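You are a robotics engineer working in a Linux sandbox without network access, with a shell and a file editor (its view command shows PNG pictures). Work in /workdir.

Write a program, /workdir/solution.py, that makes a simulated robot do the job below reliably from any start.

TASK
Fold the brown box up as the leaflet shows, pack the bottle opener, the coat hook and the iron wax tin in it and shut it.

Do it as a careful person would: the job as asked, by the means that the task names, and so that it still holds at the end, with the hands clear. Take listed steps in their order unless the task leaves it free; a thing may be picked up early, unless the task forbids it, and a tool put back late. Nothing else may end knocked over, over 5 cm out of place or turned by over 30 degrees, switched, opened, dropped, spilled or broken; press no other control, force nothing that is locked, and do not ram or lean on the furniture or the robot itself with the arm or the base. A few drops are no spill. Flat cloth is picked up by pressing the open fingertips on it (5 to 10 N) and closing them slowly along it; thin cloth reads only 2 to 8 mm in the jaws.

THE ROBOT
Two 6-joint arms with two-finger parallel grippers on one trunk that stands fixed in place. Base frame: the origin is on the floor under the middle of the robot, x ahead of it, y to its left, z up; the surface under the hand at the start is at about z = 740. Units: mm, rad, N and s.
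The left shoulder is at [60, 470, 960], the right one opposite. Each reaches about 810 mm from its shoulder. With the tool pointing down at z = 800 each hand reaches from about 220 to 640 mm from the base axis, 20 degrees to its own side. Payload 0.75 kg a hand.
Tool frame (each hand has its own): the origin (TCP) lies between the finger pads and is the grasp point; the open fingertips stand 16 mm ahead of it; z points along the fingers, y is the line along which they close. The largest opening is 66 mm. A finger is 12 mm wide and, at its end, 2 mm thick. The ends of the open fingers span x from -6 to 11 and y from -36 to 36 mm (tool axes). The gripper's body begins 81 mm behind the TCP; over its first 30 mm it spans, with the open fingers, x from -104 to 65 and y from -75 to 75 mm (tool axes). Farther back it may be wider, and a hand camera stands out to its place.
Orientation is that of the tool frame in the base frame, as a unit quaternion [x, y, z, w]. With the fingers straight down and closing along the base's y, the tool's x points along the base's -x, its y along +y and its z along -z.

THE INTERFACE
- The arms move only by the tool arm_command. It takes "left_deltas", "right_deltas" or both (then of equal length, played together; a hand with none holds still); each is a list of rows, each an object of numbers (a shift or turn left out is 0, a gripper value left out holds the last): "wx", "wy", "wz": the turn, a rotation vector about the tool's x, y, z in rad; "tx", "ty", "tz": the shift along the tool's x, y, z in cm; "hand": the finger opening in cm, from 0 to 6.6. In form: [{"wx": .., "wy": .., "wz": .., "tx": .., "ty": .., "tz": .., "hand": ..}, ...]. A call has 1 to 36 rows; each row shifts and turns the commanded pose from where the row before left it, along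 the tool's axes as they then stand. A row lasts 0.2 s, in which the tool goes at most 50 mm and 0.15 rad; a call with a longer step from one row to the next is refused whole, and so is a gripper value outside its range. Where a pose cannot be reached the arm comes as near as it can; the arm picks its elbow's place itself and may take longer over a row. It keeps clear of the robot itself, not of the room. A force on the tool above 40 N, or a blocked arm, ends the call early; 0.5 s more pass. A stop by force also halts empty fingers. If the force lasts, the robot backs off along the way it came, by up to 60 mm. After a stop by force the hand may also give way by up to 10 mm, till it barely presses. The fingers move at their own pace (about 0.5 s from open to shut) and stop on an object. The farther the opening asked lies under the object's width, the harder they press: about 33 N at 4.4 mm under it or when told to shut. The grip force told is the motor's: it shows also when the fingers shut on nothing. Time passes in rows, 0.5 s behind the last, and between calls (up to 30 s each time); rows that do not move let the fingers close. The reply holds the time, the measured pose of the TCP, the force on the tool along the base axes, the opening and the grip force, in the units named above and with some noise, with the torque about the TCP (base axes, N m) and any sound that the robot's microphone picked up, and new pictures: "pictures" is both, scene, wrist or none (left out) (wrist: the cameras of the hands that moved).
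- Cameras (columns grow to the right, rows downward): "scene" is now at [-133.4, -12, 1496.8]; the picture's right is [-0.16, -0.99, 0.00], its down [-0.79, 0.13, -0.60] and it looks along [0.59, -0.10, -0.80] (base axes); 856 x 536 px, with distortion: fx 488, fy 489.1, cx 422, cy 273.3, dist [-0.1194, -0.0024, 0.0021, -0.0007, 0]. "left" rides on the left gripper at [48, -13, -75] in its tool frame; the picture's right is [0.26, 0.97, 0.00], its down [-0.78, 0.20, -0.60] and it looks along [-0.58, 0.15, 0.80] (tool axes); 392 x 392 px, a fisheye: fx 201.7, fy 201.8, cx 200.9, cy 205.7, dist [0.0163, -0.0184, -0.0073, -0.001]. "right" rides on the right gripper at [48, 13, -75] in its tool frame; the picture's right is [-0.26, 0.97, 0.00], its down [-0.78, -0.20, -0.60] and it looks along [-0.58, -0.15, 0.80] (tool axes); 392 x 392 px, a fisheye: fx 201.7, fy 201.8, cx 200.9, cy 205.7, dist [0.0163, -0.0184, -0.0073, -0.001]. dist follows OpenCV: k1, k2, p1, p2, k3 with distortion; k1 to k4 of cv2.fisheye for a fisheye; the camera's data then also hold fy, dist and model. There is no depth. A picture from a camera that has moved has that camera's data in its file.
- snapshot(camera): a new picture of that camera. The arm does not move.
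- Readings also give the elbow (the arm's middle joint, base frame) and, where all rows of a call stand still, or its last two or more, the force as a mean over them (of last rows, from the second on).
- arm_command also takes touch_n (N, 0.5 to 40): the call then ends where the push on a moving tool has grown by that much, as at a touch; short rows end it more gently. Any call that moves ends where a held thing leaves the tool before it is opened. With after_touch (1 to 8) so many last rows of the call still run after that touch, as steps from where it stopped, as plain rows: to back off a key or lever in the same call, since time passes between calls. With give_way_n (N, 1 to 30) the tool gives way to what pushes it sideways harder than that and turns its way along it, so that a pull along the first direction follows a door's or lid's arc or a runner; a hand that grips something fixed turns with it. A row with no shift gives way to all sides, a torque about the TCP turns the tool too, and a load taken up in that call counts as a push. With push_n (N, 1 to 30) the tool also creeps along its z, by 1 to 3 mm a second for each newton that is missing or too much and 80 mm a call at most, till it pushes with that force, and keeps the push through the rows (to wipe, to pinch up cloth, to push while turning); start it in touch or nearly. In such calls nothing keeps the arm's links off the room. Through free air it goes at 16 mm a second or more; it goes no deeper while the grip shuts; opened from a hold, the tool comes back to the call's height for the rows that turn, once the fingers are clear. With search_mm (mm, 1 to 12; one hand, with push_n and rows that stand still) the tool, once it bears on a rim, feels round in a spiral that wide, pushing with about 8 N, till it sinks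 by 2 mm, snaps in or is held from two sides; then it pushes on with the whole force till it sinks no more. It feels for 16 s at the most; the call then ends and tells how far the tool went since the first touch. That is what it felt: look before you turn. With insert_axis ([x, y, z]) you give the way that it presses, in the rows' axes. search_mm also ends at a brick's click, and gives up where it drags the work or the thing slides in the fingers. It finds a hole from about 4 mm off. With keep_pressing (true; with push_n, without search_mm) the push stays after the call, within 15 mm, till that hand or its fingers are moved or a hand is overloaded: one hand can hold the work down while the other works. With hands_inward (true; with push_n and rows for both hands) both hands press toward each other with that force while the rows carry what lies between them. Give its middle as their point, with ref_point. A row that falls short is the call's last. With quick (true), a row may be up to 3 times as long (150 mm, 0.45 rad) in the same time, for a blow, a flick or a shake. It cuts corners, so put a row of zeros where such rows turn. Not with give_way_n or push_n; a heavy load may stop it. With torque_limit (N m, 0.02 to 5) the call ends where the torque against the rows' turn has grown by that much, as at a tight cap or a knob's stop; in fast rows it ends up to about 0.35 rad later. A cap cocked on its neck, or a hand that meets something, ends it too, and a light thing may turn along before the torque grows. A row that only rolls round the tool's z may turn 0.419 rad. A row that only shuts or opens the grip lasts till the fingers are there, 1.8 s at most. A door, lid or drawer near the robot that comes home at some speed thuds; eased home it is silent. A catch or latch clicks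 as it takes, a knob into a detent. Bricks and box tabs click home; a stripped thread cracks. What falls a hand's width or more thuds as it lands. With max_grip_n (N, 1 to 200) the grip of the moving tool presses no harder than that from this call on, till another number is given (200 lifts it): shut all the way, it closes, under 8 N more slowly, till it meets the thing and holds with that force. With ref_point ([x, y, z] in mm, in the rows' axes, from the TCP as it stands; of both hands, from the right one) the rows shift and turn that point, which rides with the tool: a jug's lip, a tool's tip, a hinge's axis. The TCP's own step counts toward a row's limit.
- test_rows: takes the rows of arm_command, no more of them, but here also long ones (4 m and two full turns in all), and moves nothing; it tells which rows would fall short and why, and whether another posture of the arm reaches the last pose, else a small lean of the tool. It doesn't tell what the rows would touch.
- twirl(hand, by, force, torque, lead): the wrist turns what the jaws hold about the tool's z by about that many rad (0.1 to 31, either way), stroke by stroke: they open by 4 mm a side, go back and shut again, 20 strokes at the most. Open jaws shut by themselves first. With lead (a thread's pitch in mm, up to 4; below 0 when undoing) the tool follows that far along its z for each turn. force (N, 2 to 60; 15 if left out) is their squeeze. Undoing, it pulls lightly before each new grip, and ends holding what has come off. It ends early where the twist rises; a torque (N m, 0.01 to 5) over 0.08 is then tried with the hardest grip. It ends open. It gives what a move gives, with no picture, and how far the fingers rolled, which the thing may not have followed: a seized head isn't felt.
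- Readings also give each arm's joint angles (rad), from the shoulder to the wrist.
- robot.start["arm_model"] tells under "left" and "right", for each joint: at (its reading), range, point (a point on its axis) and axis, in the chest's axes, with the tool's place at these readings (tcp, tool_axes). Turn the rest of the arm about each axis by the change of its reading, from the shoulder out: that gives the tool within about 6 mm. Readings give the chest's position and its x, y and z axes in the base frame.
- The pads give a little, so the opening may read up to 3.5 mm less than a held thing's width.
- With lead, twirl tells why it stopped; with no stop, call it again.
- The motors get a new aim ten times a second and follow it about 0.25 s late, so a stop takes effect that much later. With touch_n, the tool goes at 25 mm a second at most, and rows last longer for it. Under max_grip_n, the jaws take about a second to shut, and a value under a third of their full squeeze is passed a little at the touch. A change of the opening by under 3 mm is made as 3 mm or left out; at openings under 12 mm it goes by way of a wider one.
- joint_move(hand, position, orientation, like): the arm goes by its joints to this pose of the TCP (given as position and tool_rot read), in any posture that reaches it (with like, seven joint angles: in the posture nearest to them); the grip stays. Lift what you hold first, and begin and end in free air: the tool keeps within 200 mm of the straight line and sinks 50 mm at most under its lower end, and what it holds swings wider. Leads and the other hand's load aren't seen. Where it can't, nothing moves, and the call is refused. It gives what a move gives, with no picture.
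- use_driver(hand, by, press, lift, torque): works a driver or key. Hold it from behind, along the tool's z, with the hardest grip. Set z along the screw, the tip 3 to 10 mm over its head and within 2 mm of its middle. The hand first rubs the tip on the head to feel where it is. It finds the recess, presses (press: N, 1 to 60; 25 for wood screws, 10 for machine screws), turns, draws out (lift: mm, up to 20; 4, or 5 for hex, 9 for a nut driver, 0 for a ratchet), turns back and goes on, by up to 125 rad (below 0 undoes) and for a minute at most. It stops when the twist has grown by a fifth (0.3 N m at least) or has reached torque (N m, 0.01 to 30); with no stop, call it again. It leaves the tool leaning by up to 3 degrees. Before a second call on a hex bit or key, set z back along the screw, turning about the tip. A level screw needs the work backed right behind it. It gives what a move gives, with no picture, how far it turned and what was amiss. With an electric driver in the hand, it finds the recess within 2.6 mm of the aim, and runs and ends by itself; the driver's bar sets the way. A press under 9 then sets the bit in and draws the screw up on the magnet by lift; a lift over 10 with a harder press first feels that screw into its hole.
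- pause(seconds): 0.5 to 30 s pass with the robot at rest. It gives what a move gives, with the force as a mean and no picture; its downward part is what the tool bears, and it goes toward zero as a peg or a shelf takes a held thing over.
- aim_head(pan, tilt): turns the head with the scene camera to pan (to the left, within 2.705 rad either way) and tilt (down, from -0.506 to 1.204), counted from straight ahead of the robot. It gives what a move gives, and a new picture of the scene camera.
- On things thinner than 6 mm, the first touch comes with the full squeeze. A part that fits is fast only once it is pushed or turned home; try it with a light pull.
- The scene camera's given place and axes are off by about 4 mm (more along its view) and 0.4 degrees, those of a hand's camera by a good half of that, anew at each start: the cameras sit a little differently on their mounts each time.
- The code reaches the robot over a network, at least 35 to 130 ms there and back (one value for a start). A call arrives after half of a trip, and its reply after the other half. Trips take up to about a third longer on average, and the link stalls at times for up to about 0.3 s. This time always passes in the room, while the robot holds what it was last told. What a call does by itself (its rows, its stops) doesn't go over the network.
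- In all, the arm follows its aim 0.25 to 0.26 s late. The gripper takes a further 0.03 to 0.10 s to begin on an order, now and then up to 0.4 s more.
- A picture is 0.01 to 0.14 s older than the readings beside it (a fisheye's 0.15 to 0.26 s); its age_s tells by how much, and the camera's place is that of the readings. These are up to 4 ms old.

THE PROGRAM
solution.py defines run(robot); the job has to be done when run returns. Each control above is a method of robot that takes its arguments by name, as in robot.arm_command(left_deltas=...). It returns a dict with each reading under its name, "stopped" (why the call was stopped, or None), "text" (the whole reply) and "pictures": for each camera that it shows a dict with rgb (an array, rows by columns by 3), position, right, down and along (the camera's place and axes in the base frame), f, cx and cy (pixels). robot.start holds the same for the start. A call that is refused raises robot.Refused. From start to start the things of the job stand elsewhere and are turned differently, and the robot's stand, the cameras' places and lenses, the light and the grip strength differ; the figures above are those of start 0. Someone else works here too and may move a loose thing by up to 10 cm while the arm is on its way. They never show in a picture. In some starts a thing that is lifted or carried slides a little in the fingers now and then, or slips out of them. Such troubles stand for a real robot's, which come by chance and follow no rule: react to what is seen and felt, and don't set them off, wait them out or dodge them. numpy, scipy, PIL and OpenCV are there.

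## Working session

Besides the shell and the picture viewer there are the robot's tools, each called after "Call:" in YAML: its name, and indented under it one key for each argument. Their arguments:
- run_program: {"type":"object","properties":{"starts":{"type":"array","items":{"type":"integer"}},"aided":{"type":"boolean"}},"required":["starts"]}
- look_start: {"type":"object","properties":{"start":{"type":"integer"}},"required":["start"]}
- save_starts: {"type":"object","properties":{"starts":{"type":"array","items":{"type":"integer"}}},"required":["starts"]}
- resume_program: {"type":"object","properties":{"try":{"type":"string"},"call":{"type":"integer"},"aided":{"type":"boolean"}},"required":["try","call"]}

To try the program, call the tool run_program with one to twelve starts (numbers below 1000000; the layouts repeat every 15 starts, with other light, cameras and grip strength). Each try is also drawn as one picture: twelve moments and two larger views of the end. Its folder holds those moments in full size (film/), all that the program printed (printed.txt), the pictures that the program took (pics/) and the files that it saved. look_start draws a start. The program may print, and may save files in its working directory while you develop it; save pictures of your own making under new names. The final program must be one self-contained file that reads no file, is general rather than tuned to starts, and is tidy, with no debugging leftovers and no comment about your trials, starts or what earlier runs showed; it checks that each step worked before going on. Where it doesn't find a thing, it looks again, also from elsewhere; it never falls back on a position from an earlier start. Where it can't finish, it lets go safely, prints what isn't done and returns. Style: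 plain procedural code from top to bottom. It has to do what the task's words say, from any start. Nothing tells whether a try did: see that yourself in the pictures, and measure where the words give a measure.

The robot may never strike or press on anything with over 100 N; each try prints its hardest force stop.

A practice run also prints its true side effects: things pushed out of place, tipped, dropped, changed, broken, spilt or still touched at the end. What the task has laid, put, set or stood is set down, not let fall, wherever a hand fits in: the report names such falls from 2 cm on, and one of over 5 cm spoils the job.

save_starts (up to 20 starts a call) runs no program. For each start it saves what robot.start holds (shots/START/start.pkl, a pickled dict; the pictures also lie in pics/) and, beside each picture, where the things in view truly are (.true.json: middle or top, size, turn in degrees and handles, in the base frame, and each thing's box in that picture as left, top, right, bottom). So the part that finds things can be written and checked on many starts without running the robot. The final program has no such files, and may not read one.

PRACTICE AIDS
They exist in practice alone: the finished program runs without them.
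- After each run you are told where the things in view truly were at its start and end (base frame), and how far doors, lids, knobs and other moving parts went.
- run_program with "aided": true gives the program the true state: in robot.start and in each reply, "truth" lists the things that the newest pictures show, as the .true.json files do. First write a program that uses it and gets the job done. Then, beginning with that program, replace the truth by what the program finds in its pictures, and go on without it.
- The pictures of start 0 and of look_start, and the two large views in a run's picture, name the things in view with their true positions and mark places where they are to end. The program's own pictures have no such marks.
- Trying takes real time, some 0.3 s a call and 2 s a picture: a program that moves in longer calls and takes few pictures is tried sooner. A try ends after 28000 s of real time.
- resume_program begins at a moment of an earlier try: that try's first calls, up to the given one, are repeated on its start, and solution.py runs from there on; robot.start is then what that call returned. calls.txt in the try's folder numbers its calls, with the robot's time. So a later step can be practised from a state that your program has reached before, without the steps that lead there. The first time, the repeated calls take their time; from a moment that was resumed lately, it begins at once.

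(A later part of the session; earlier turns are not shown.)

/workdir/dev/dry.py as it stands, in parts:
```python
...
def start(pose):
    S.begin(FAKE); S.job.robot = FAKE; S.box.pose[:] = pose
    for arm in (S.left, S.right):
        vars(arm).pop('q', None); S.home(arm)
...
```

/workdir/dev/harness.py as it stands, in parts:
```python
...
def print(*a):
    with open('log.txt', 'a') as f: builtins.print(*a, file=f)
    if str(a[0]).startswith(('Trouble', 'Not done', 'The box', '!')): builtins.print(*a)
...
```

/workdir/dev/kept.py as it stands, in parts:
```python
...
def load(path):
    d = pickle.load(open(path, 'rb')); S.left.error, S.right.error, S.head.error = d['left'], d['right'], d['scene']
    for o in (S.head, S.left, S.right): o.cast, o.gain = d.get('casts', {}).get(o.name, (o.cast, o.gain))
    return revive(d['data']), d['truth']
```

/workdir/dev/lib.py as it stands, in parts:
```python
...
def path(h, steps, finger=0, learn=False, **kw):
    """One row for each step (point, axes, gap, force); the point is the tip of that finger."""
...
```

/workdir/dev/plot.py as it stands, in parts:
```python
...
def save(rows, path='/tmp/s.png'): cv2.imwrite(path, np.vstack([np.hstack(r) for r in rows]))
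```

View /workdir/pics/leaf.png

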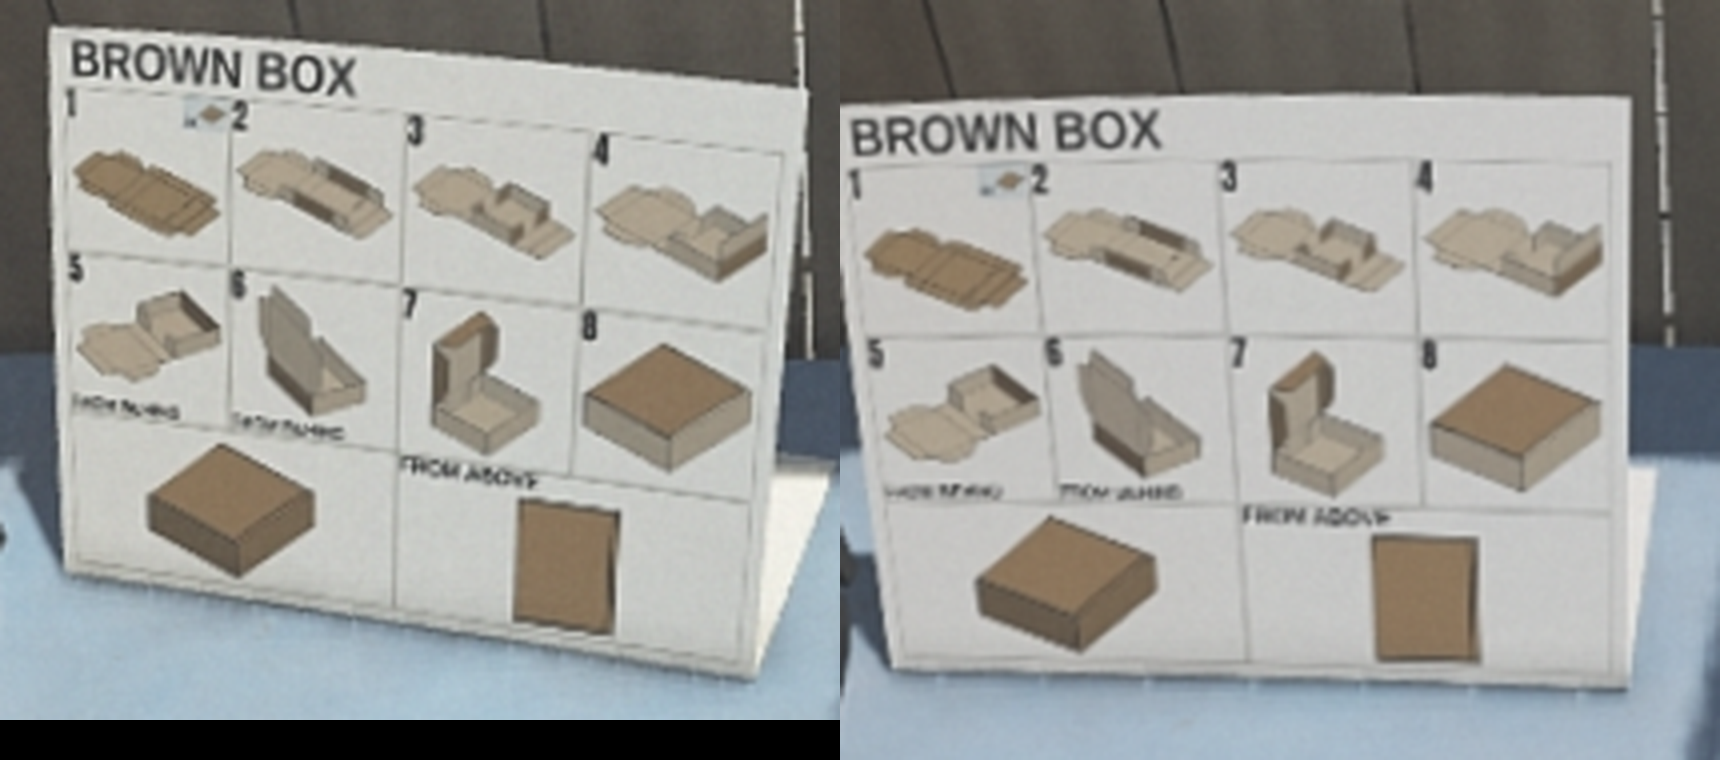

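```bash
cd /workdir
cat dev/harness.py; echo ------; cat dev/x.py; echo ------; cat dev/x3.py | head -60; ls runs/090_start20* | head -30; cat src/i_run.py
```

```text
# ---------------------------------------------------------------- DEV
import pickle, copy, traceback
np.set_printoptions(precision=1, suppress=True, linewidth=220)
import builtins
def print(*a):
    with open('log.txt', 'a') as f: builtins.print(*a, file=f)
    if str(a[0]).startswith(('Trouble', 'Not done', 'The box', '!')): builtins.print(*a)
LAYOUTS = [(433,10),(424,103),(448,73),(419,82),(441,74),(367,11),(399,69),(323,109),(441,164),(410,57),(406,96),(424,92),(431,54),(413,79),(431,166)]
def layout(robot):
    T = robot.start['truth']; T = T['things'] if isinstance(T, dict) else T
    c = [t for t in T if t['name'] == 'brown box'][0]['centre']
    return int(np.argmin(np.linalg.norm(np.array(LAYOUTS) - c[:2], axis=1)))
SHORT = {'left side': 'near', 'right side': 'far', 'left front ear': 'nfe', 'left back ear': 'nbe', 'right front ear': 'ffe', 'right back ear': 'fbe',
         'front wall': 'front', 'wall top': 'top', 'inner wall': 'inner', 'back wall': 'back', 'lid': 'lid', 'left lid wing': 'nw', 'right lid wing': 'fw', 'lid flap': 'flap'}
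class Proxy:
    def __init__(s, robot, n): s.r = robot; s.n = n; s.start = robot.start; s.Refused = robot.Refused; s.truth = {}; s.shown = {}; s.loud = True
    def __getattr__(s, name):
        def call(**kw):
            r = getattr(s.r, name)(**kw); s.n += 1
            T = r.get('truth', []); T = T['things'] if isinstance(T, dict) else T
            for t in T: s.truth[t['name']] = t
            if name == 'joint_move' and DEV.all: print(f' {s.n} joint_move', r['left_contact_force'], r['left_position'], r['right_position'], [l for l in r['text'].split('\n') if not l.startswith(('left_', 'right_', 'time', 'chest', 'head', 'left joints', 'right joints', 'stops so far'))])
            if name == 'arm_command' and r['stopped']: print(f' {s.n} stop', r['left_contact_force'], r['left_position'], r['right_position'])
            if name == 'arm_command' and DEV.always and not DEV.quiet:
                arm = left if 'left_deltas' in kw else right; old = job.reply; job.reply = r
                a, b = true_pose(arm, arm.q), true_pose(arm, read_joints(arm)); job.reply = old
                tip = lambda P: P[0] + P[1] @ fingertip(0, 0)
                B = about_z(box.pose[2]).T if hasattr(box, 'pose') else np.eye(3); o = on_box(0, 0, 0) if hasattr(box, 'pose') else 0
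                extra = [l for l in r['text'].split('\n') if not l.startswith(('left_', 'right_', 'time', 'chest', 'head', 'left joints', 'right joints', 'stops so far'))]
                f = lambda x: ' '.join('%.0f' % y for y in x); g = lambda x: ' '.join('%.1f' % y for y in x)
                ch = s.changes()
                if ch or extra or DEV.all: print(f" {s.n}{arm.name[0]} [{f(B @ (tip(a) - o))}] e[{f(B @ (tip(b) - tip(a)))}] F{r[arm.name + '_contact_force'][2]:.0f} g{r[arm.name + '_finger_gap']:.1f}/{r[arm.name + '_gripper_force']:.0f}", ch, *extra)
            return r
        return call
    def changes(s, every=False):
        out = []
        for n, t in sorted(s.truth.items()):
            if n == 'brown box': k, v, x = 'box', np.array([*t['centre'], t['yaw'], t['tilt']]), f"{t['centre'][0]:.0f},{t['centre'][1]:.0f},{t['centre'][2] - 741:.0f}/{t['yaw']:.0f}/{t['tilt']}"
            elif n[10:] in SHORT: k, v, x = SHORT[n[10:]], np.array([t['now']]), '%.1f' % t['now']
            else: continue
            if np.abs(v - s.shown.get(k, 0)).max() > 0.7 or every and np.abs(v).max() > 0.7: out.append(f'{k}={x}'); s.shown[k] = v
        return ' '.join(out)
DEV = SimpleNamespace(all=False, quiet=False, always=True, kept=[], stop=None, once=None)
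def dev(*a):
    ch = job.robot.changes()
    if a != ('held',) or ch: print(f'#{job.robot.n}', *a, ch)
def keep(name, data):
    def slim(x):
        if isinstance(x, SimpleNamespace) and hasattr(x, 'tone'):
            return SimpleNamespace(**{k: (v.astype(np.uint8) if k == 'rgb' else v.name if k == 'arm' and v else v) for k, v in vars(x).items() if k not in ('tone', 'bright', 'card', 'table', 'clear')})
        if isinstance(x, (list, tuple)): return [slim(y) for y in x]
        return x
    pickle.dump(dict(data=slim(data), left=left.error, right=right.error, scene=head.error, casts={o.name: (o.cast, o.gain) for o in (head, left, right)}, truth=job.robot.truth), open(f'{job.robot.n:04d}_{name}.pkl', 'wb'))
def mark(name):
    pickle.dump((job.robot.n, vars(left), vars(right), vars(box), {**{k: v for k, v in vars(job).items() if k not in ('robot',)}, 'head': vars(head)}, job.robot.truth), open(f'mark_{name}.pkl', 'wb'))
    print(f'MARK {name} call={job.robot.n} t={job.reply["time"]:.0f}', job.robot.changes(name in ('5', '7', '10', '12')))
def resume(robot, path):
    n, l, r, b, j, t = pickle.load(open(path, 'rb'))
    vars(left).update(l); vars(right).update(r); vars(box).update(b); vars(job).update(j); job.robot = Proxy(robot, n); job.robot.truth = t; job.robot.changes()
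    vars(head).update(j.get('head', dict(error=j.get('scene_error'))))
    for o in (head, left, right): vars(o).setdefault('cast', 0.0); vars(o).setdefault('gain', 1.0)
    vars(job).setdefault('carrying', False); vars(job).setdefault('unpacked', list(THINGS)); DEV.quiet = True
    for arm in (left, right):
        if not hasattr(arm, 'trim'): arm.trim, arm.aim = np.zeros(3), arm.q
def begin(robot):
    job.robot, job.reply, head.error, box.folds = Proxy(robot, 0), robot.start, np.zeros(6), np.zeros(len(PANELS))
    job.clicks, job.carrying, job.unpacked, box.pose, DEV.quiet = 0, False, list(THINGS), np.zeros(3), True
    for arm in (left, right):
        arm.error = np.zeros(len(ERROR_SPREAD))
    for o in (head, left, right): o.cast, o.gain = 0.0, 1.0
def work(first):
    for number, (what, step) in list(enumerate(STEPS))[first:]:
        if what == DEV.stop: return
        if not try_step(what, step):
            withdraw(); print("Not done:", what); return
        mark(str(number + 1))
    print("The box is folded, packed and shut.")
def snap(*names):
    for n in names: job.robot.snapshot(camera=n)
def T(n):
    long = {v: k for k, v in SHORT.items()}
    return job.robot.truth['brown box ' + long[n]]['now']
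def true_box():
    if hasattr(DEV, 'dry'): return
    t = job.robot.truth['brown box']; box.pose = vec(t['centre'][0] + 2.2, t['centre'][1] - 1.7, t['yaw'] + 0.4)
def true_fold(*names):
    if hasattr(DEV, 'dry'): return
    for n in names: box.folds[NUMBER[{'nw': 'near wing', 'fw': 'far wing'}.get(n, n)]] = T(n)

def resume_any(robot):
    import glob
    for path in sorted(glob.glob('/workdir/runs/*/mark_*.pkl'), reverse=True)[:400]:
        try: j = pickle.load(open(path, 'rb'))[4]
        except Exception: continue
        if abs(j['reply']['time'] - robot.start['time']) < 1.6 and np.abs(np.array(j['reply']['left_position']) - robot.start['left_position']).max() < 0.6:
            resume(robot, path); return int(path.split('_')[-1][:-4])
    raise SystemExit('no mark')
------
def run(robot):
    begin(robot); work(0)
------
def variant(*pairs):
    src = SRC
    for a, b in pairs:
        assert a in src, a
        src = src.replace(a, b)
    g = globals(); exec(src, g)
def margin(tag, pin):
    th = np.radians(T('fw')); d = read_tip(left, -pin)[2] - read_tip(left, pin)[2] + 3
    print(f'  M {tag} fw={T("fw"):.1f} tip={d:.1f} pin={read_tip(left, pin)[2] - TABLE:.1f} margin={1.5 - 1.5 * np.cos(th) + 39.8 * np.sin(th) - d:.1f} gap={read_gap(left):.1f}/{job.reply["left_gripper_force"]:.0f} F={job.reply["left_contact_force"][2]:.0f} T={job.reply["left_ft_torque"][1]:.2f}')
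def run(robot):
    global SRC
    whole = open('/workdir/solution.py').read()
    SRC = whole[whole.index('def curl('):whole.index('def fold_over')].replace('DEV.quiet, DEV.all = False, True', 'pass')
    resume(robot, '/workdir/runs/090_start2042/mark_7.pkl')
    job.reply = robot.start; job.robot.n = 560
    box.pose[:] = 363.8, 48.4, 5.3; set_folds({'near wing': 93, 'far wing': 1})
    withdraw()
    steps = [('roll_hand((14, {}), (roll, dict(push=press(force - 6) + inward)), pace=2 if fold < 15 else 6)',
             'margin("up", pin); [(roll_hand((a, {}), pace=2), margin(a, pin)) for a in (2, 4)]'),
             ('            at += inward * min(', '            margin("closed", pin)\n            at += inward * min('), ('wait((4, 8, 1.5)[stage])', 'pass')]
    for name, pairs in PLAN():
        locate(left, folds=['far wing'])
        if fold_of('far wing') > 7: break
        place_box(367, 48, 5, slack=14)
        print('VARIANT', name)
        variant(*steps, *pairs)
        curl('far wing', 212, 39.8, 0)
    locate(left, folds=['far wing'])
def deeper(by, force):
    return [('            send(left, [dict(hand=(length + 2', f'            angle -= {by}; move(left, dict(at=at, axes=rolled(angle, lean), push=press({force})), finger=pin); margin("down", pin)\n            send(left, [dict(hand=(length + 2')]
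def after(by, force, g):
    return [('max_grip_n=11)', f'max_grip_n={g}); margin("light", pin); angle -= {by}; roll_hand((angle, dict(push=press({force}))), pace=1); margin("down", pin); send(left, [dict(hand=(length + 2 + inset / 4) / 10)] + [{{}}] * 3, max_grip_n=11)')]
def PLAN():
    return [('plain', []), ('deeper 1/20', deeper(1, 20)), ('deeper 0/28', deeper(0, 28)), ('deeper 1/28', deeper(1, 28)), ('deeper 2/28', deeper(2, 28)),
            ('after 1/28/6', after(1, 28, 6)), ('after 1/28/11', after(1, 28, 11)), ('deeper -0.6/20', deeper(-0.6, 20))]
runs/090_start2030:
0006_seen.pkl
0008_seen.pkl
0032_seen.pkl
0043_survey_left.pkl
0045_seen.pkl
0047_seen.pkl
0071_seen.pkl
0082_survey_right.pkl
0084_seen.pkl
0087_seen.pkl
0102_seen.pkl
0120_seen.pkl
0138_seen.pkl
0152_seen.pkl
0169_seen.pkl
0172_seen.pkl
0181_seen.pkl
0198_seen.pkl
0216_seen.pkl
0230_seen.pkl
0248_seen.pkl
0251_seen.pkl
0260_seen.pkl
0306_seen.pkl
0315_seen.pkl
0333_seen.pkl
0352_seen.pkl
0375_seen.pkl
0378_seen.pkl


# ---------------------------------------------------------------- the job

STEPS = [("finding the blank", find_blank),
         ("gauging the left hand", lambda: survey(left)),
         ("gauging the right hand", lambda: survey(right)),
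         ("folding the sides", fold_sides),
         ("folding the ears", fold_ears),
         ("raising the front wall", raise_front),
         ("locking the front wall", lock_front),
         ("folding the wings", fold_wings),
         ("tilting the lid", tilt_lid),
         ("raising the rear wall and the flap", raise_lid),
         ("packing the things", pack_things),
         ("shutting the lid", shut_lid)]


def try_step(what, step):
    """Do a step, beginning it anew whenever something goes wrong; gives whether it worked."""
    for attempt in range(6):
        try:
            if attempt:
                withdraw()
            step()
            return True
        except (Trouble, job.robot.Refused) as trouble:
            print(f"Trouble in {what}: {trouble}")
            dev("where", [f'{f.name}:{f.lineno}' for f in traceback.extract_tb(trouble.__traceback__)][1:])
    return False


def run(robot):
    job.robot, job.reply = robot, robot.start
    job.clicks, job.carrying, job.unpacked = 0, False, list(THINGS)
    for owner, spread in ((head, HEAD_SPREAD), (left, ERROR_SPREAD), (right, ERROR_SPREAD)):
        owner.error, owner.cast, owner.gain = np.zeros(len(spread)), 0.0, 1.0
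    box.pose, box.folds = np.zeros(3), np.zeros(len(PANELS))
    for number, (what, step) in enumerate(STEPS):
        if not try_step(what, step):
            with suppress(robot.Refused):
                withdraw()
            print("Not done:", ", ".join(what for what, _ in STEPS[number:]))
            return
    print("The box is folded, packed and shut.")
```

```bash
cd /workdir; cat dev/dry.py | head -80; python3 - <<'E'
import json,glob,pickle
for k in range(15):
    for f in glob.glob(f'shots/{k}/pics/*scene.true.json'):
        t=json.load(open(f))
        t=t if isinstance(t,list) else t.get('things',t)
        for o in t:
            if 'leaflet' in str(o.get('name')): print(k,o)
s=pickle.load(open('shots/0/start.pkl','rb'))
print([j['range'] for j in s['arm_model']['left']['joints']] if 'joints' in s['arm_model']['left'] else s['arm_model']['left'])
E
```

```text
"""Dry run of solution.py: kinematics and clearances only.  python3 dev/dry.py [-v]"""
import sys, runpy, pickle, numpy as np
from scipy.spatial import cKDTree
from scipy.spatial.transform import Rotation
import types
S = types.ModuleType('S'); exec(compile(open('/workdir/solution.py').read(), 'solution.py', 'exec'), S.__dict__)
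def brick(x, y, z, step=8):
    g = [np.linspace(a, b, max(2, int((b - a) / step) + 1)) for a, b in (x, y, z)]
    P = np.stack(np.meshgrid(*g, indexing='ij'), -1).reshape(-1, 3)
    return P[np.any((P == P.min(0)) | (P == P.max(0)), 1)]
def hand_points(arm, gap):
    parts = {}
    for f in (-1, 1):
        pts = []
        for z in np.linspace(16, -76, 24):
            d = 16 - z; w = min(5.5 + d * 0.33, 28); c = 2.5 * max(0, 1 - d / 68)
            for x in np.linspace(c - w, c + w, 2 + int(w / 3)):
                for y in np.linspace(0.114 * d, min(2 + 0.424 * d, 34), 2 + int(d / 20)):
                    pts.append((x, f * (gap / 2 + y), z))
        parts['finger%+d' % f] = np.array(pts)
    parts['rail'] = brick((-22, 22), (-75, 75), (-103, -76))
    parts['d405'] = np.vstack([brick((-115, -55), (-23, 23), (-140, -95)), brick((-60, -20), (-20, 20), (-125, -100))])
    parts['eye'] = brick((48, 70), (-13 * arm.side - 11, -13 * arm.side + 11), (-92, -70))
    parts['wrist'] = brick((-28, 28), (-28, 28), (-215, -103), 14)
    return parts
def world(arm, q, gap):
    p, R = S.true_pose(arm, q)
    out = {k: p + v @ R.T for k, v in hand_points(arm, gap).items()}
    _, _, J, _ = S.chain(q); J = J + S.shoulder(arm)
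    ring = brick((-25, 25), (-25, 25), (-25, 25), 25)
    out['forearm'] = np.vstack([J[2] + t * (J[3] - J[2]) + ring for t in np.linspace(0, 1, 8)])
    return out
def panel_clear(P, skip=()):
    import cv2
    axes, org = S.panel_frames(S.box.folds); best = {}
    for i, (name, (*_, outline)) in enumerate(S.PANELS.items()):
        L = (P - org[i]) @ axes[i]; o = np.array(outline)
        d = np.linalg.norm(np.maximum(0, np.maximum(np.r_[o.min(0), 0] - L, L - np.r_[o.max(0), 3])), axis=1)
        best[name] = d.min()
    return best
class Refused(Exception): pass
class Fake:
    Refused = Refused; start = {}
    def __init__(s): s.pose = {}; s.gap = {}; s.q = {}; s.n = 0
    def reply(s):
        r = dict(time=0, stopped=None, text='click', pictures={})
        for arm in (S.left, S.right):
            if not hasattr(arm, 'q'): arm.q, arm.gap = S.unchain(S.vec(330, 400 * arm.side, 1000) - S.shoulder(arm), S.DOWN), 66.0
            p, R = S.told_pose(arm, arm.q)
            r.update({arm.name + '_position': p, arm.name + '_tool_rot': Rotation.from_matrix(R).as_quat(), arm.name + '_finger_gap': max(arm.gap, 2.2),
                      arm.name + '_contact_force': np.zeros(3), arm.name + '_ft_torque': np.zeros(3), arm.name + '_gripper_force': 10.0})
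        return r
    def __getattr__(s, name): return lambda **k: s.reply()
FAKE = Fake(); LOG = []
old_rows_to, old_send = S.rows_to, S.send
def rows_to(arm, q, *a):
    LOG.append((arm, q)); return old_rows_to(arm, q, *a)
def send(arm, rows, **o):
    worst = {}
    def note(k, d):
        worst[k] = min(worst.get(k, 1e9), d)
    for a, q in LOG[::-2]:
        other = S.right if a is S.left else S.left
        W, O = world(a, q, a.gap), world(other, other.q, other.gap)
        tree = cKDTree(np.vstack(list(O.values()))); names = np.concatenate([[k] * len(v) for k, v in O.items()])
        for k, P in W.items():
            d, i = tree.query(P); j = d.argmin()
            if d[j] < 30: note(f'{k}~other.{names[i[j]]}', d[j])
            d = np.linalg.norm(np.maximum(0, P[:, [0, 2]] - [168, 833]), axis=1).min()
            if d < 25 and k != 'forearm': note(f'{k}~stand', d)
            if not k.startswith('finger'):
                if P[:, 2].min() - 740 < 20: note(f'{k}~table', P[:, 2].min() - 740)
                for n, d in panel_clear(P).items():
                    if d < 10: note(f'{k}~{n}', d)
    LOG.clear(); S.job.reply = FAKE.reply(); FAKE.n += 1
    if worst:
        import traceback
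        fr = [f for f in traceback.extract_stack() if f.filename == 'solution.py' and f.name not in ('move', 'swing', 'rise')][-1]
        msg = f'{arm.name} {fr.name}:{fr.lineno} ' + ' '.join(f'{k}={v:.0f}' for k, v in sorted(worst.items(), key=lambda x: x[1])[:4])
        if msg != getattr(send, 'last', ''): print(msg)
{'at': [1.00426, 0.83985, 0.0, 0.44192, 0.00297, 1.88443, 0.99833], 'range': [[-3.05433, 3.05433], [-1.81514, 1.22173], [0.0, 0.0], [0.03491, 3.10669], [-3.05433, 3.05433], [-1.8326, 2.19911], [-3.05433, 3.05433]], 'point': [[60.0, 470.0, -48.1], [60.0, 470.0, 0.0], [60.0, 470.0, 0.0], [201.2, 248.0, 155.9], [304.1, 86.2, 212.9], [355.6, 5.4, 241.4], [354.0, 7.4, 136.7]], 'axis': [[0.0, 0.0, -1.0], [0.8437, 0.5368, 0.0], [0.0, 0.0, 0.0], [0.8437, 0.5368, 0.0], [-0.5145, 0.8088, -0.2849], [0.8442, 0.5361, -0.0028], [0.0156, -0.0193, 0.9997]], 'slides': [False, False, False, False, False, False, False], 'tcp': [352.6, 9.2, 41.7], 'tool_axes': [[-0.9999, 0.0059, 0.0149], [0.0061, 0.9998, 0.0192], [-0.0148, 0.0193, -0.9997]]}
```

```bash
cd /workdir; sed -n 80,140p dev/dry.py; grep -h "MARK 7" runs/090_start*/log.txt; ls -d runs/090_*; ls shots | tr '\n' ' '; ls shots/1 shots/1/pics; python3 - <<'E'
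import json,glob,pickle
seen={}
for f in glob.glob('shots/*/**/*.true.json',recursive=True):
    t=json.load(open(f))
    t=t if isinstance(t,list) else t.get('things',t)
    k=int(f.split('/')[1])%15
    for o in t:
        if 'leaflet' in str(o.get('name')): seen[k]={a:o[a] for a in o if a in('centre','yaw','size')}
for k in sorted(seen): print(k,seen[k])
E
```

```text
        if msg != getattr(send, 'last', ''): print(msg)
        send.last = msg
    return True
S.rows_to, S.send = rows_to, send
def locate(*a, folds=(), **k):
    return []
S.locate = locate
old_curl = S.curl
def curl(name, *a):
    old_curl(name, *a); f = S.fold_of(name); S.set_folds({name: 15 if f < 4 else 36 if f < 20 else 88 if f < 60 else 99}); return True
S.curl = curl
S.Proxy.changes = lambda *a: ''
S.dev = S.keep = S.mark = S.snap = lambda *a, **k: None
S.DEV.dry = True; S.print = lambda *a: None
def start(pose):
    S.begin(FAKE); S.job.robot = FAKE; S.box.pose[:] = pose
    for arm in (S.left, S.right):
        vars(arm).pop('q', None); S.home(arm)
LAYOUTS = [(433,10,-1),(424,103,31),(448,73,-21),(419,82,-3),(441,74,15),(367,11,-18),(399,69,5),(323,109,2),(441,164,0),(410,57,7),(406,96,34),(424,92,-15),(431,54,4),(413,79,10),(431,166,5)]
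if __name__ == '__main__':
    import traceback
    def guarded(f, *a):
        try: f(*a)
        except S.Trouble as e: print('TROUBLE', e, [f'{f.name}:{f.lineno}' for f in traceback.extract_tb(e.__traceback__)][1:-1])
    if 'drag' in sys.argv:
        for pose in LAYOUTS: print(pose); start(pose); guarded(S.place_box, 392, 190)
    start((392, 190, 0))
    for what, step in S.STEPS[3:]:
        if 'packing' not in what: print('--', what); guarded(step)
MARK 7 call=428 t=811 box=369,102,0/0/0 front=89.5 inner=98.5 nbe=93.3 nfe=89.6 near=88.7 fbe=93.0 ffe=89.6 far=88.7 top=80.5
MARK 7 call=430 t=789 box=369,102,0/0/0 front=89.5 inner=96.8 nbe=93.6 nfe=89.6 near=89.7 fbe=92.8 ffe=89.6 far=88.8 top=82.3
MARK 7 call=418 t=755 box=368,102,0/0/0 front=89.5 inner=99.1 nbe=93.2 nfe=89.6 near=88.7 fbe=92.9 ffe=89.6 far=88.7 top=80.0
MARK 7 call=456 t=823 box=364,101,0/0/0 front=89.5 inner=97.0 nbe=92.5 nfe=89.6 near=88.8 fbe=92.8 ffe=89.6 far=89.0 top=82.0
MARK 7 call=392 t=712 box=362,101,0/-1/0 front=89.5 inner=98.1 nbe=93.8 nfe=89.6 near=88.8 fbe=91.8 ffe=89.6 far=88.8 top=81.0
MARK 7 call=484 t=894 box=362,103,0/0/0 front=89.5 inner=98.4 nbe=93.4 nfe=89.6 near=88.7 fbe=92.5 ffe=89.6 far=88.7 top=80.7
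MARK 7 call=431 t=828 box=363,105,0/0/0 front=89.5 inner=98.7 nbe=92.9 nfe=89.6 near=89.1 fbe=93.2 ffe=89.6 far=88.7 top=80.4
MARK 7 call=442 t=825 box=367,104,0/0/0 front=89.5 inner=97.9 nbe=92.8 nfe=89.6 near=89.3 fbe=93.2 ffe=89.6 far=89.4 top=81.2
MARK 7 call=423 t=760 box=363,101,0/-1/0 front=89.5 inner=98.3 nbe=93.1 nfe=89.6 near=88.8 fbe=93.0 ffe=89.6 far=88.8 top=80.8
MARK 7 call=428 t=764 box=362,102,0/0/0 front=89.4 inner=95.5 nbe=92.9 nfe=89.6 near=89.5 fbe=92.8 ffe=89.6 far=88.9 top=83.7
MARK 7 call=435 t=803 box=365,97,0/-1/0 front=89.5 inner=97.3 nbe=93.7 nfe=89.6 near=89.0 fbe=93.2 ffe=89.6 far=88.8 top=81.7
MARK 7 call=484 t=866 box=365,98,0/0/0 front=89.5 inner=99.0 nbe=93.3 nfe=89.6 near=88.7 fbe=92.8 ffe=89.6 far=89.7 top=80.0
runs/090_start2030
runs/090_start2031
runs/090_start2032
runs/090_start2033
runs/090_start2034
runs/090_start2035
runs/090_start2036
runs/090_start2037
runs/090_start2038
runs/090_start2039
runs/090_start2041
runs/090_start2042
0 1 10 1000 1001 1002 1003 1004 1005 1006 1007 1008 1009 1010 1011 1012 1013 1014 1015 1016 1017 1018 1019 1020 1021 1022 1023 1024 1025 1026 1027 1028 1029 1030 1031 1032 1033 1034 1035 1036 1037 1038 1039 1040 1041 1042 1043 1044 1045 1046 1047 1048 1049 1050 1051 1052 1053 1054 1055 1056 1057 1058 11 12 13 14 2 3 30 4 5 6 7 8 9 shots/1:
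pics
start.pkl

shots/1/pics:
000_left.json
000_left.png
000_left.true.json
000_right.json
000_right.png
000_right.true.json
000_scene.json
000_scene.png
000_scene.true.json
```

```bash
cd /workdir; awk '/MARK 9/,/MARK 10/' runs/090_start2030/log.txt | cut -c1-200; awk '/MARK 3 /,/MARK 5/' runs/090_start2030/log.txt | grep -A40 "MARK 4" | cut -c1-160 | head -30
```

```text
MARK 9 call=581 t=1114 
#584 seen 498 0.008 0.93 [363.3  85.   -1.1] back:13.9 
 590l [0 277 59] e[-0 -1 -1] F1 g2.6/14 back=13.9 flap=22.5
 591l [-0 241 93] e[0 0 0] F2 g2.3/14 box=364,87,0/-1/0 back=21.4 lid=3.4 flap=100.9
 593l [-0 54 201] e[1 2 4] F-1 g2.3/14 back=84.3 lid=10.3 flap=44.7
#594 held back=85.2 lid=9.3
 595l [0 202 158] e[0 -0 0] F-2 g2.3/14 back=45.8 lid=1.5 flap=59.1
 597l [0 202 158] e[-1 2 -0] F-1 g29.9/0 back=40.2 lid=0.4 flap=58.1
 598l [-15 182 224] e[-1 2 -0] F-3 g29.9/0 
#604 seen 328 0.011 0.93 [361.1  82.2  -0.6] back:40.6 box=363,86,0/-1/0 back=39.3
MARK 10 call=604 t=1171 box=363,86,0/-1/0 back=39.3 front=89.5 inner=98.3 nbe=93.1 nfe=89.6 nw=89.8 near=88.8 flap=58.0 fbe=92.7 ffe=89.6 fw=88.6 far=88.7 top=80.8
MARK 4 call=248 t=435 
#251 seen 261 0.012 0.92 [358.2 211.9   1.7] 
#260 seen 273 0.009 0.74 [371.7 116.7   0.3] box=373,121,1/0/0 near=86.9
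#268 ear 2.3 box=374,121,1/0/0 front=-1.5 ffe=147.3 far=90.0
#276 ear 2.3 box=373,122,1/0/0 front=0.3 fbe=157.5 ffe=86.8
#289 ear 2.3 box=372,121,1/0/1 back=-0.9 nfe=146.2 near=89.6 fbe=93.3 far=86.8
#297 ear 2.3 box=372,121,1/0/0 nbe=158.0 nfe=85.8
MARK 5 call=303 t=592 box=371,121,0/0/0 back=0.0 nbe=93.6 nfe=85.8 near=87.4 fbe=93.3 ffe=86.8 far=86.7
```

```bash
cd /workdir; grep -h "MARK 1[02]" runs/0[789]*_start*/log.txt | grep -o "MARK 1[02]\|nw=[0-9.]*\|fw=[0-9.]*" | tr '\n' ' ' | sed 's/MARK 10/\nMARK 10/g' | awk '{print $3,$4,"->",$7,$8}' | tr '\n' ';'; echo; python3 - <<'E'
import json,glob,os,numpy as np,cv2
from PIL import Image
key = lambda p: int(os.path.basename(p).split('_')[0])
ims=[]
for r in ('094_start52','094_start50'):
    p=max(glob.glob(f'runs/{r}/pics/*_scene.png'),key=key); print(p, open(p[:-3]+'json').read()[:600])
    ims.append(Image.open(p).convert('RGB').crop((150,0,650,330)).resize((750,495)))
W=Image.new('RGB',(1500,495)); W.paste(ims[0],(0,0)); W.paste(ims[1],(750,0)); W.save('pics/a.png')
E
```

```text
  ->  ;  ->  ;  ->  ;  ->  ;  ->  ;  ->  ;  ->  ;  ->  ;  ->  ;  ->  ;  ->  ;nw=90.5 fw=87.0 -> nw=90.5 fw=87.9;nw=90.1 fw=90.0 -> nw=90.0 fw=89.8;nw=90.3 fw=91.2 -> nw=90.2 fw=91.0;nw=89.6 fw=96.8 -> nw=89.5 fw=96.6;nw=90.6 fw=93.4 -> nw=90.5 fw=93.4;nw=89.6 fw=90.7 -> nw=89.6 fw=90.0;nw=89.8 fw=92.6 -> nw=89.8 fw=92.4;nw=89.9 fw=89.8 -> nw=89.8 fw=89.7;nw=89.7 fw=93.4 -> nw=89.7 fw=93.3;nw=90.0 fw=95.9 -> nw=90.0 fw=95.8;nw=90.4 fw=95.6 -> nw=90.3 fw=95.5;nw=90.2 fw=92.5 -> nw=90.2 fw=92.5;nw=90.9 fw=92.2 -> nw=90.9 fw=92.0;nw=92.4 fw=90.8 -> nw=92.3 fw=90.8;nw=91.5 fw=88.5 -> nw=91.5 fw=88.4;nw=91.0 fw=92.1 -> nw=90.9 fw=92.0;nw=91.3 fw=90.6 -> nw=91.2 fw=90.4;nw=91.3 fw=92.1 -> nw=91.3 fw=92.0;nw=91.0 fw=91.8 ->  ;nw=91.3 fw=91.4 ->  ;nw=90.9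 fw=90.2 -> nw=90.8 fw=90.1;nw=90.6 fw=92.4 -> nw=90.5 fw=92.4;nw=91.0 fw=91.4 ->  ;nw=91.2 fw=93.1 -> nw=91.2 fw=93.1;nw=90.6 fw=91.3 -> nw=90.5 fw=91.3;nw=89.8 fw=91.3 ->  ;nw=88.7 fw=92.2 -> nw=88.6 fw=92.1;nw=89.6 fw=92.9 -> nw=89.5 fw=92.8;nw=89.6 fw=91.4 -> nw=89.5 fw=91.2;nw=90.8 fw=91.5 -> nw=90.8 fw=91.3;nw=90.1 fw=91.4 -> nw=90.1 fw=91.1;nw=90.7 fw=90.8 -> nw=90.6 fw=90.7;nw=90.0 fw=91.3 -> nw=89.9 fw=91.2;nw=89.3 fw=91.0 -> nw=89.2 fw=90.6;nw=89.3 fw=91.9 -> nw=89.3 fw=91.8;nw=90.1 fw=90.5 -> nw=90.1 fw=90.4;nw=89.8 fw=90.5 -> nw=89.7 fw=90.4;nw=89.6 fw=90.8 -> nw=89.5 fw=90.7;nw=90.5 fw=92.3 -> nw=90.5 fw=92.2;nw=89.9 fw=92.9 -> nw=89.9 fw=91.8;nw=90.5 fw=91.5 -> nw=90.5 fw=91.1;nw=90.4 fw=87.1 ->  ;nw=90.4 fw=92.4 ->  ;nw=90.1 fw=90.6 -> nw=90.0 fw=90.6;nw=90.5 fw=92.0 -> nw=90.4 fw=91.9;nw=90.6 fw=91.1 -> nw=90.6 fw=91.0;nw=89.9 fw=91.9 ->  ;nw=90.6 fw=90.5 -> nw=90.6 fw=90.4;nw=89.8 fw=88.6 -> nw=89.7 fw=88.5;nw=89.7 fw=92.1 -> nw=89.7 fw=92.0;nw=89.7 fw=91.2 -> nw=89.7 fw=91.1;nw=90.4 fw=91.5 -> nw=90.3 fw=91.2;nw=89.6 fw=87.5 -> nw=89.5 fw=87.9;nw=90.4 fw=92.4 -> nw=90.4 fw=92.3;nw=89.7 fw=91.1 -> nw=89.7 fw=90.8;nw=90.4 fw=90.7 -> nw=90.3 fw=90.3;nw=89.6 fw=92.9 -> nw=89.5 fw=92.7;nw=90.6 fw=91.8 -> nw=90.6 fw=91.8;nw=90.2 fw=90.6 -> nw=90.2 fw=90.5;nw=90.2 fw=92.1 -> nw=90.1 fw=92.0;
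runs/094_start52/pics/813_scene.png {"position": [-135.4, 3.7, 1493.2], "right": [0.0519, -0.9987, 0.0], "down": [-0.8289, -0.043, -0.5578], "along": [0.5571, 0.0289, -0.83], "f": 534.0, "cx": 422.0, "cy": 273.3, "fy": 535.2, "dist": [-0.1194, -0.0024, 0.0021, -0.0007, 0], "model": "radial", "age_s": 0.038}
runs/094_start50/pics/787_scene.png {"position": [-135.5, 3.7, 1493.3], "right": [0.0513, -0.9987, 0.0], "down": [-0.8285, -0.0425, -0.5583], "along": [0.5576, 0.0286, -0.8296], "f": 510.9, "cx": 422.0, "cy": 273.3, "fy": 512.0, "dist": [-0.1194, -0.0024, 0.0021, -0.0007, 0], "model": "radial", "age_s": 0.047}
```

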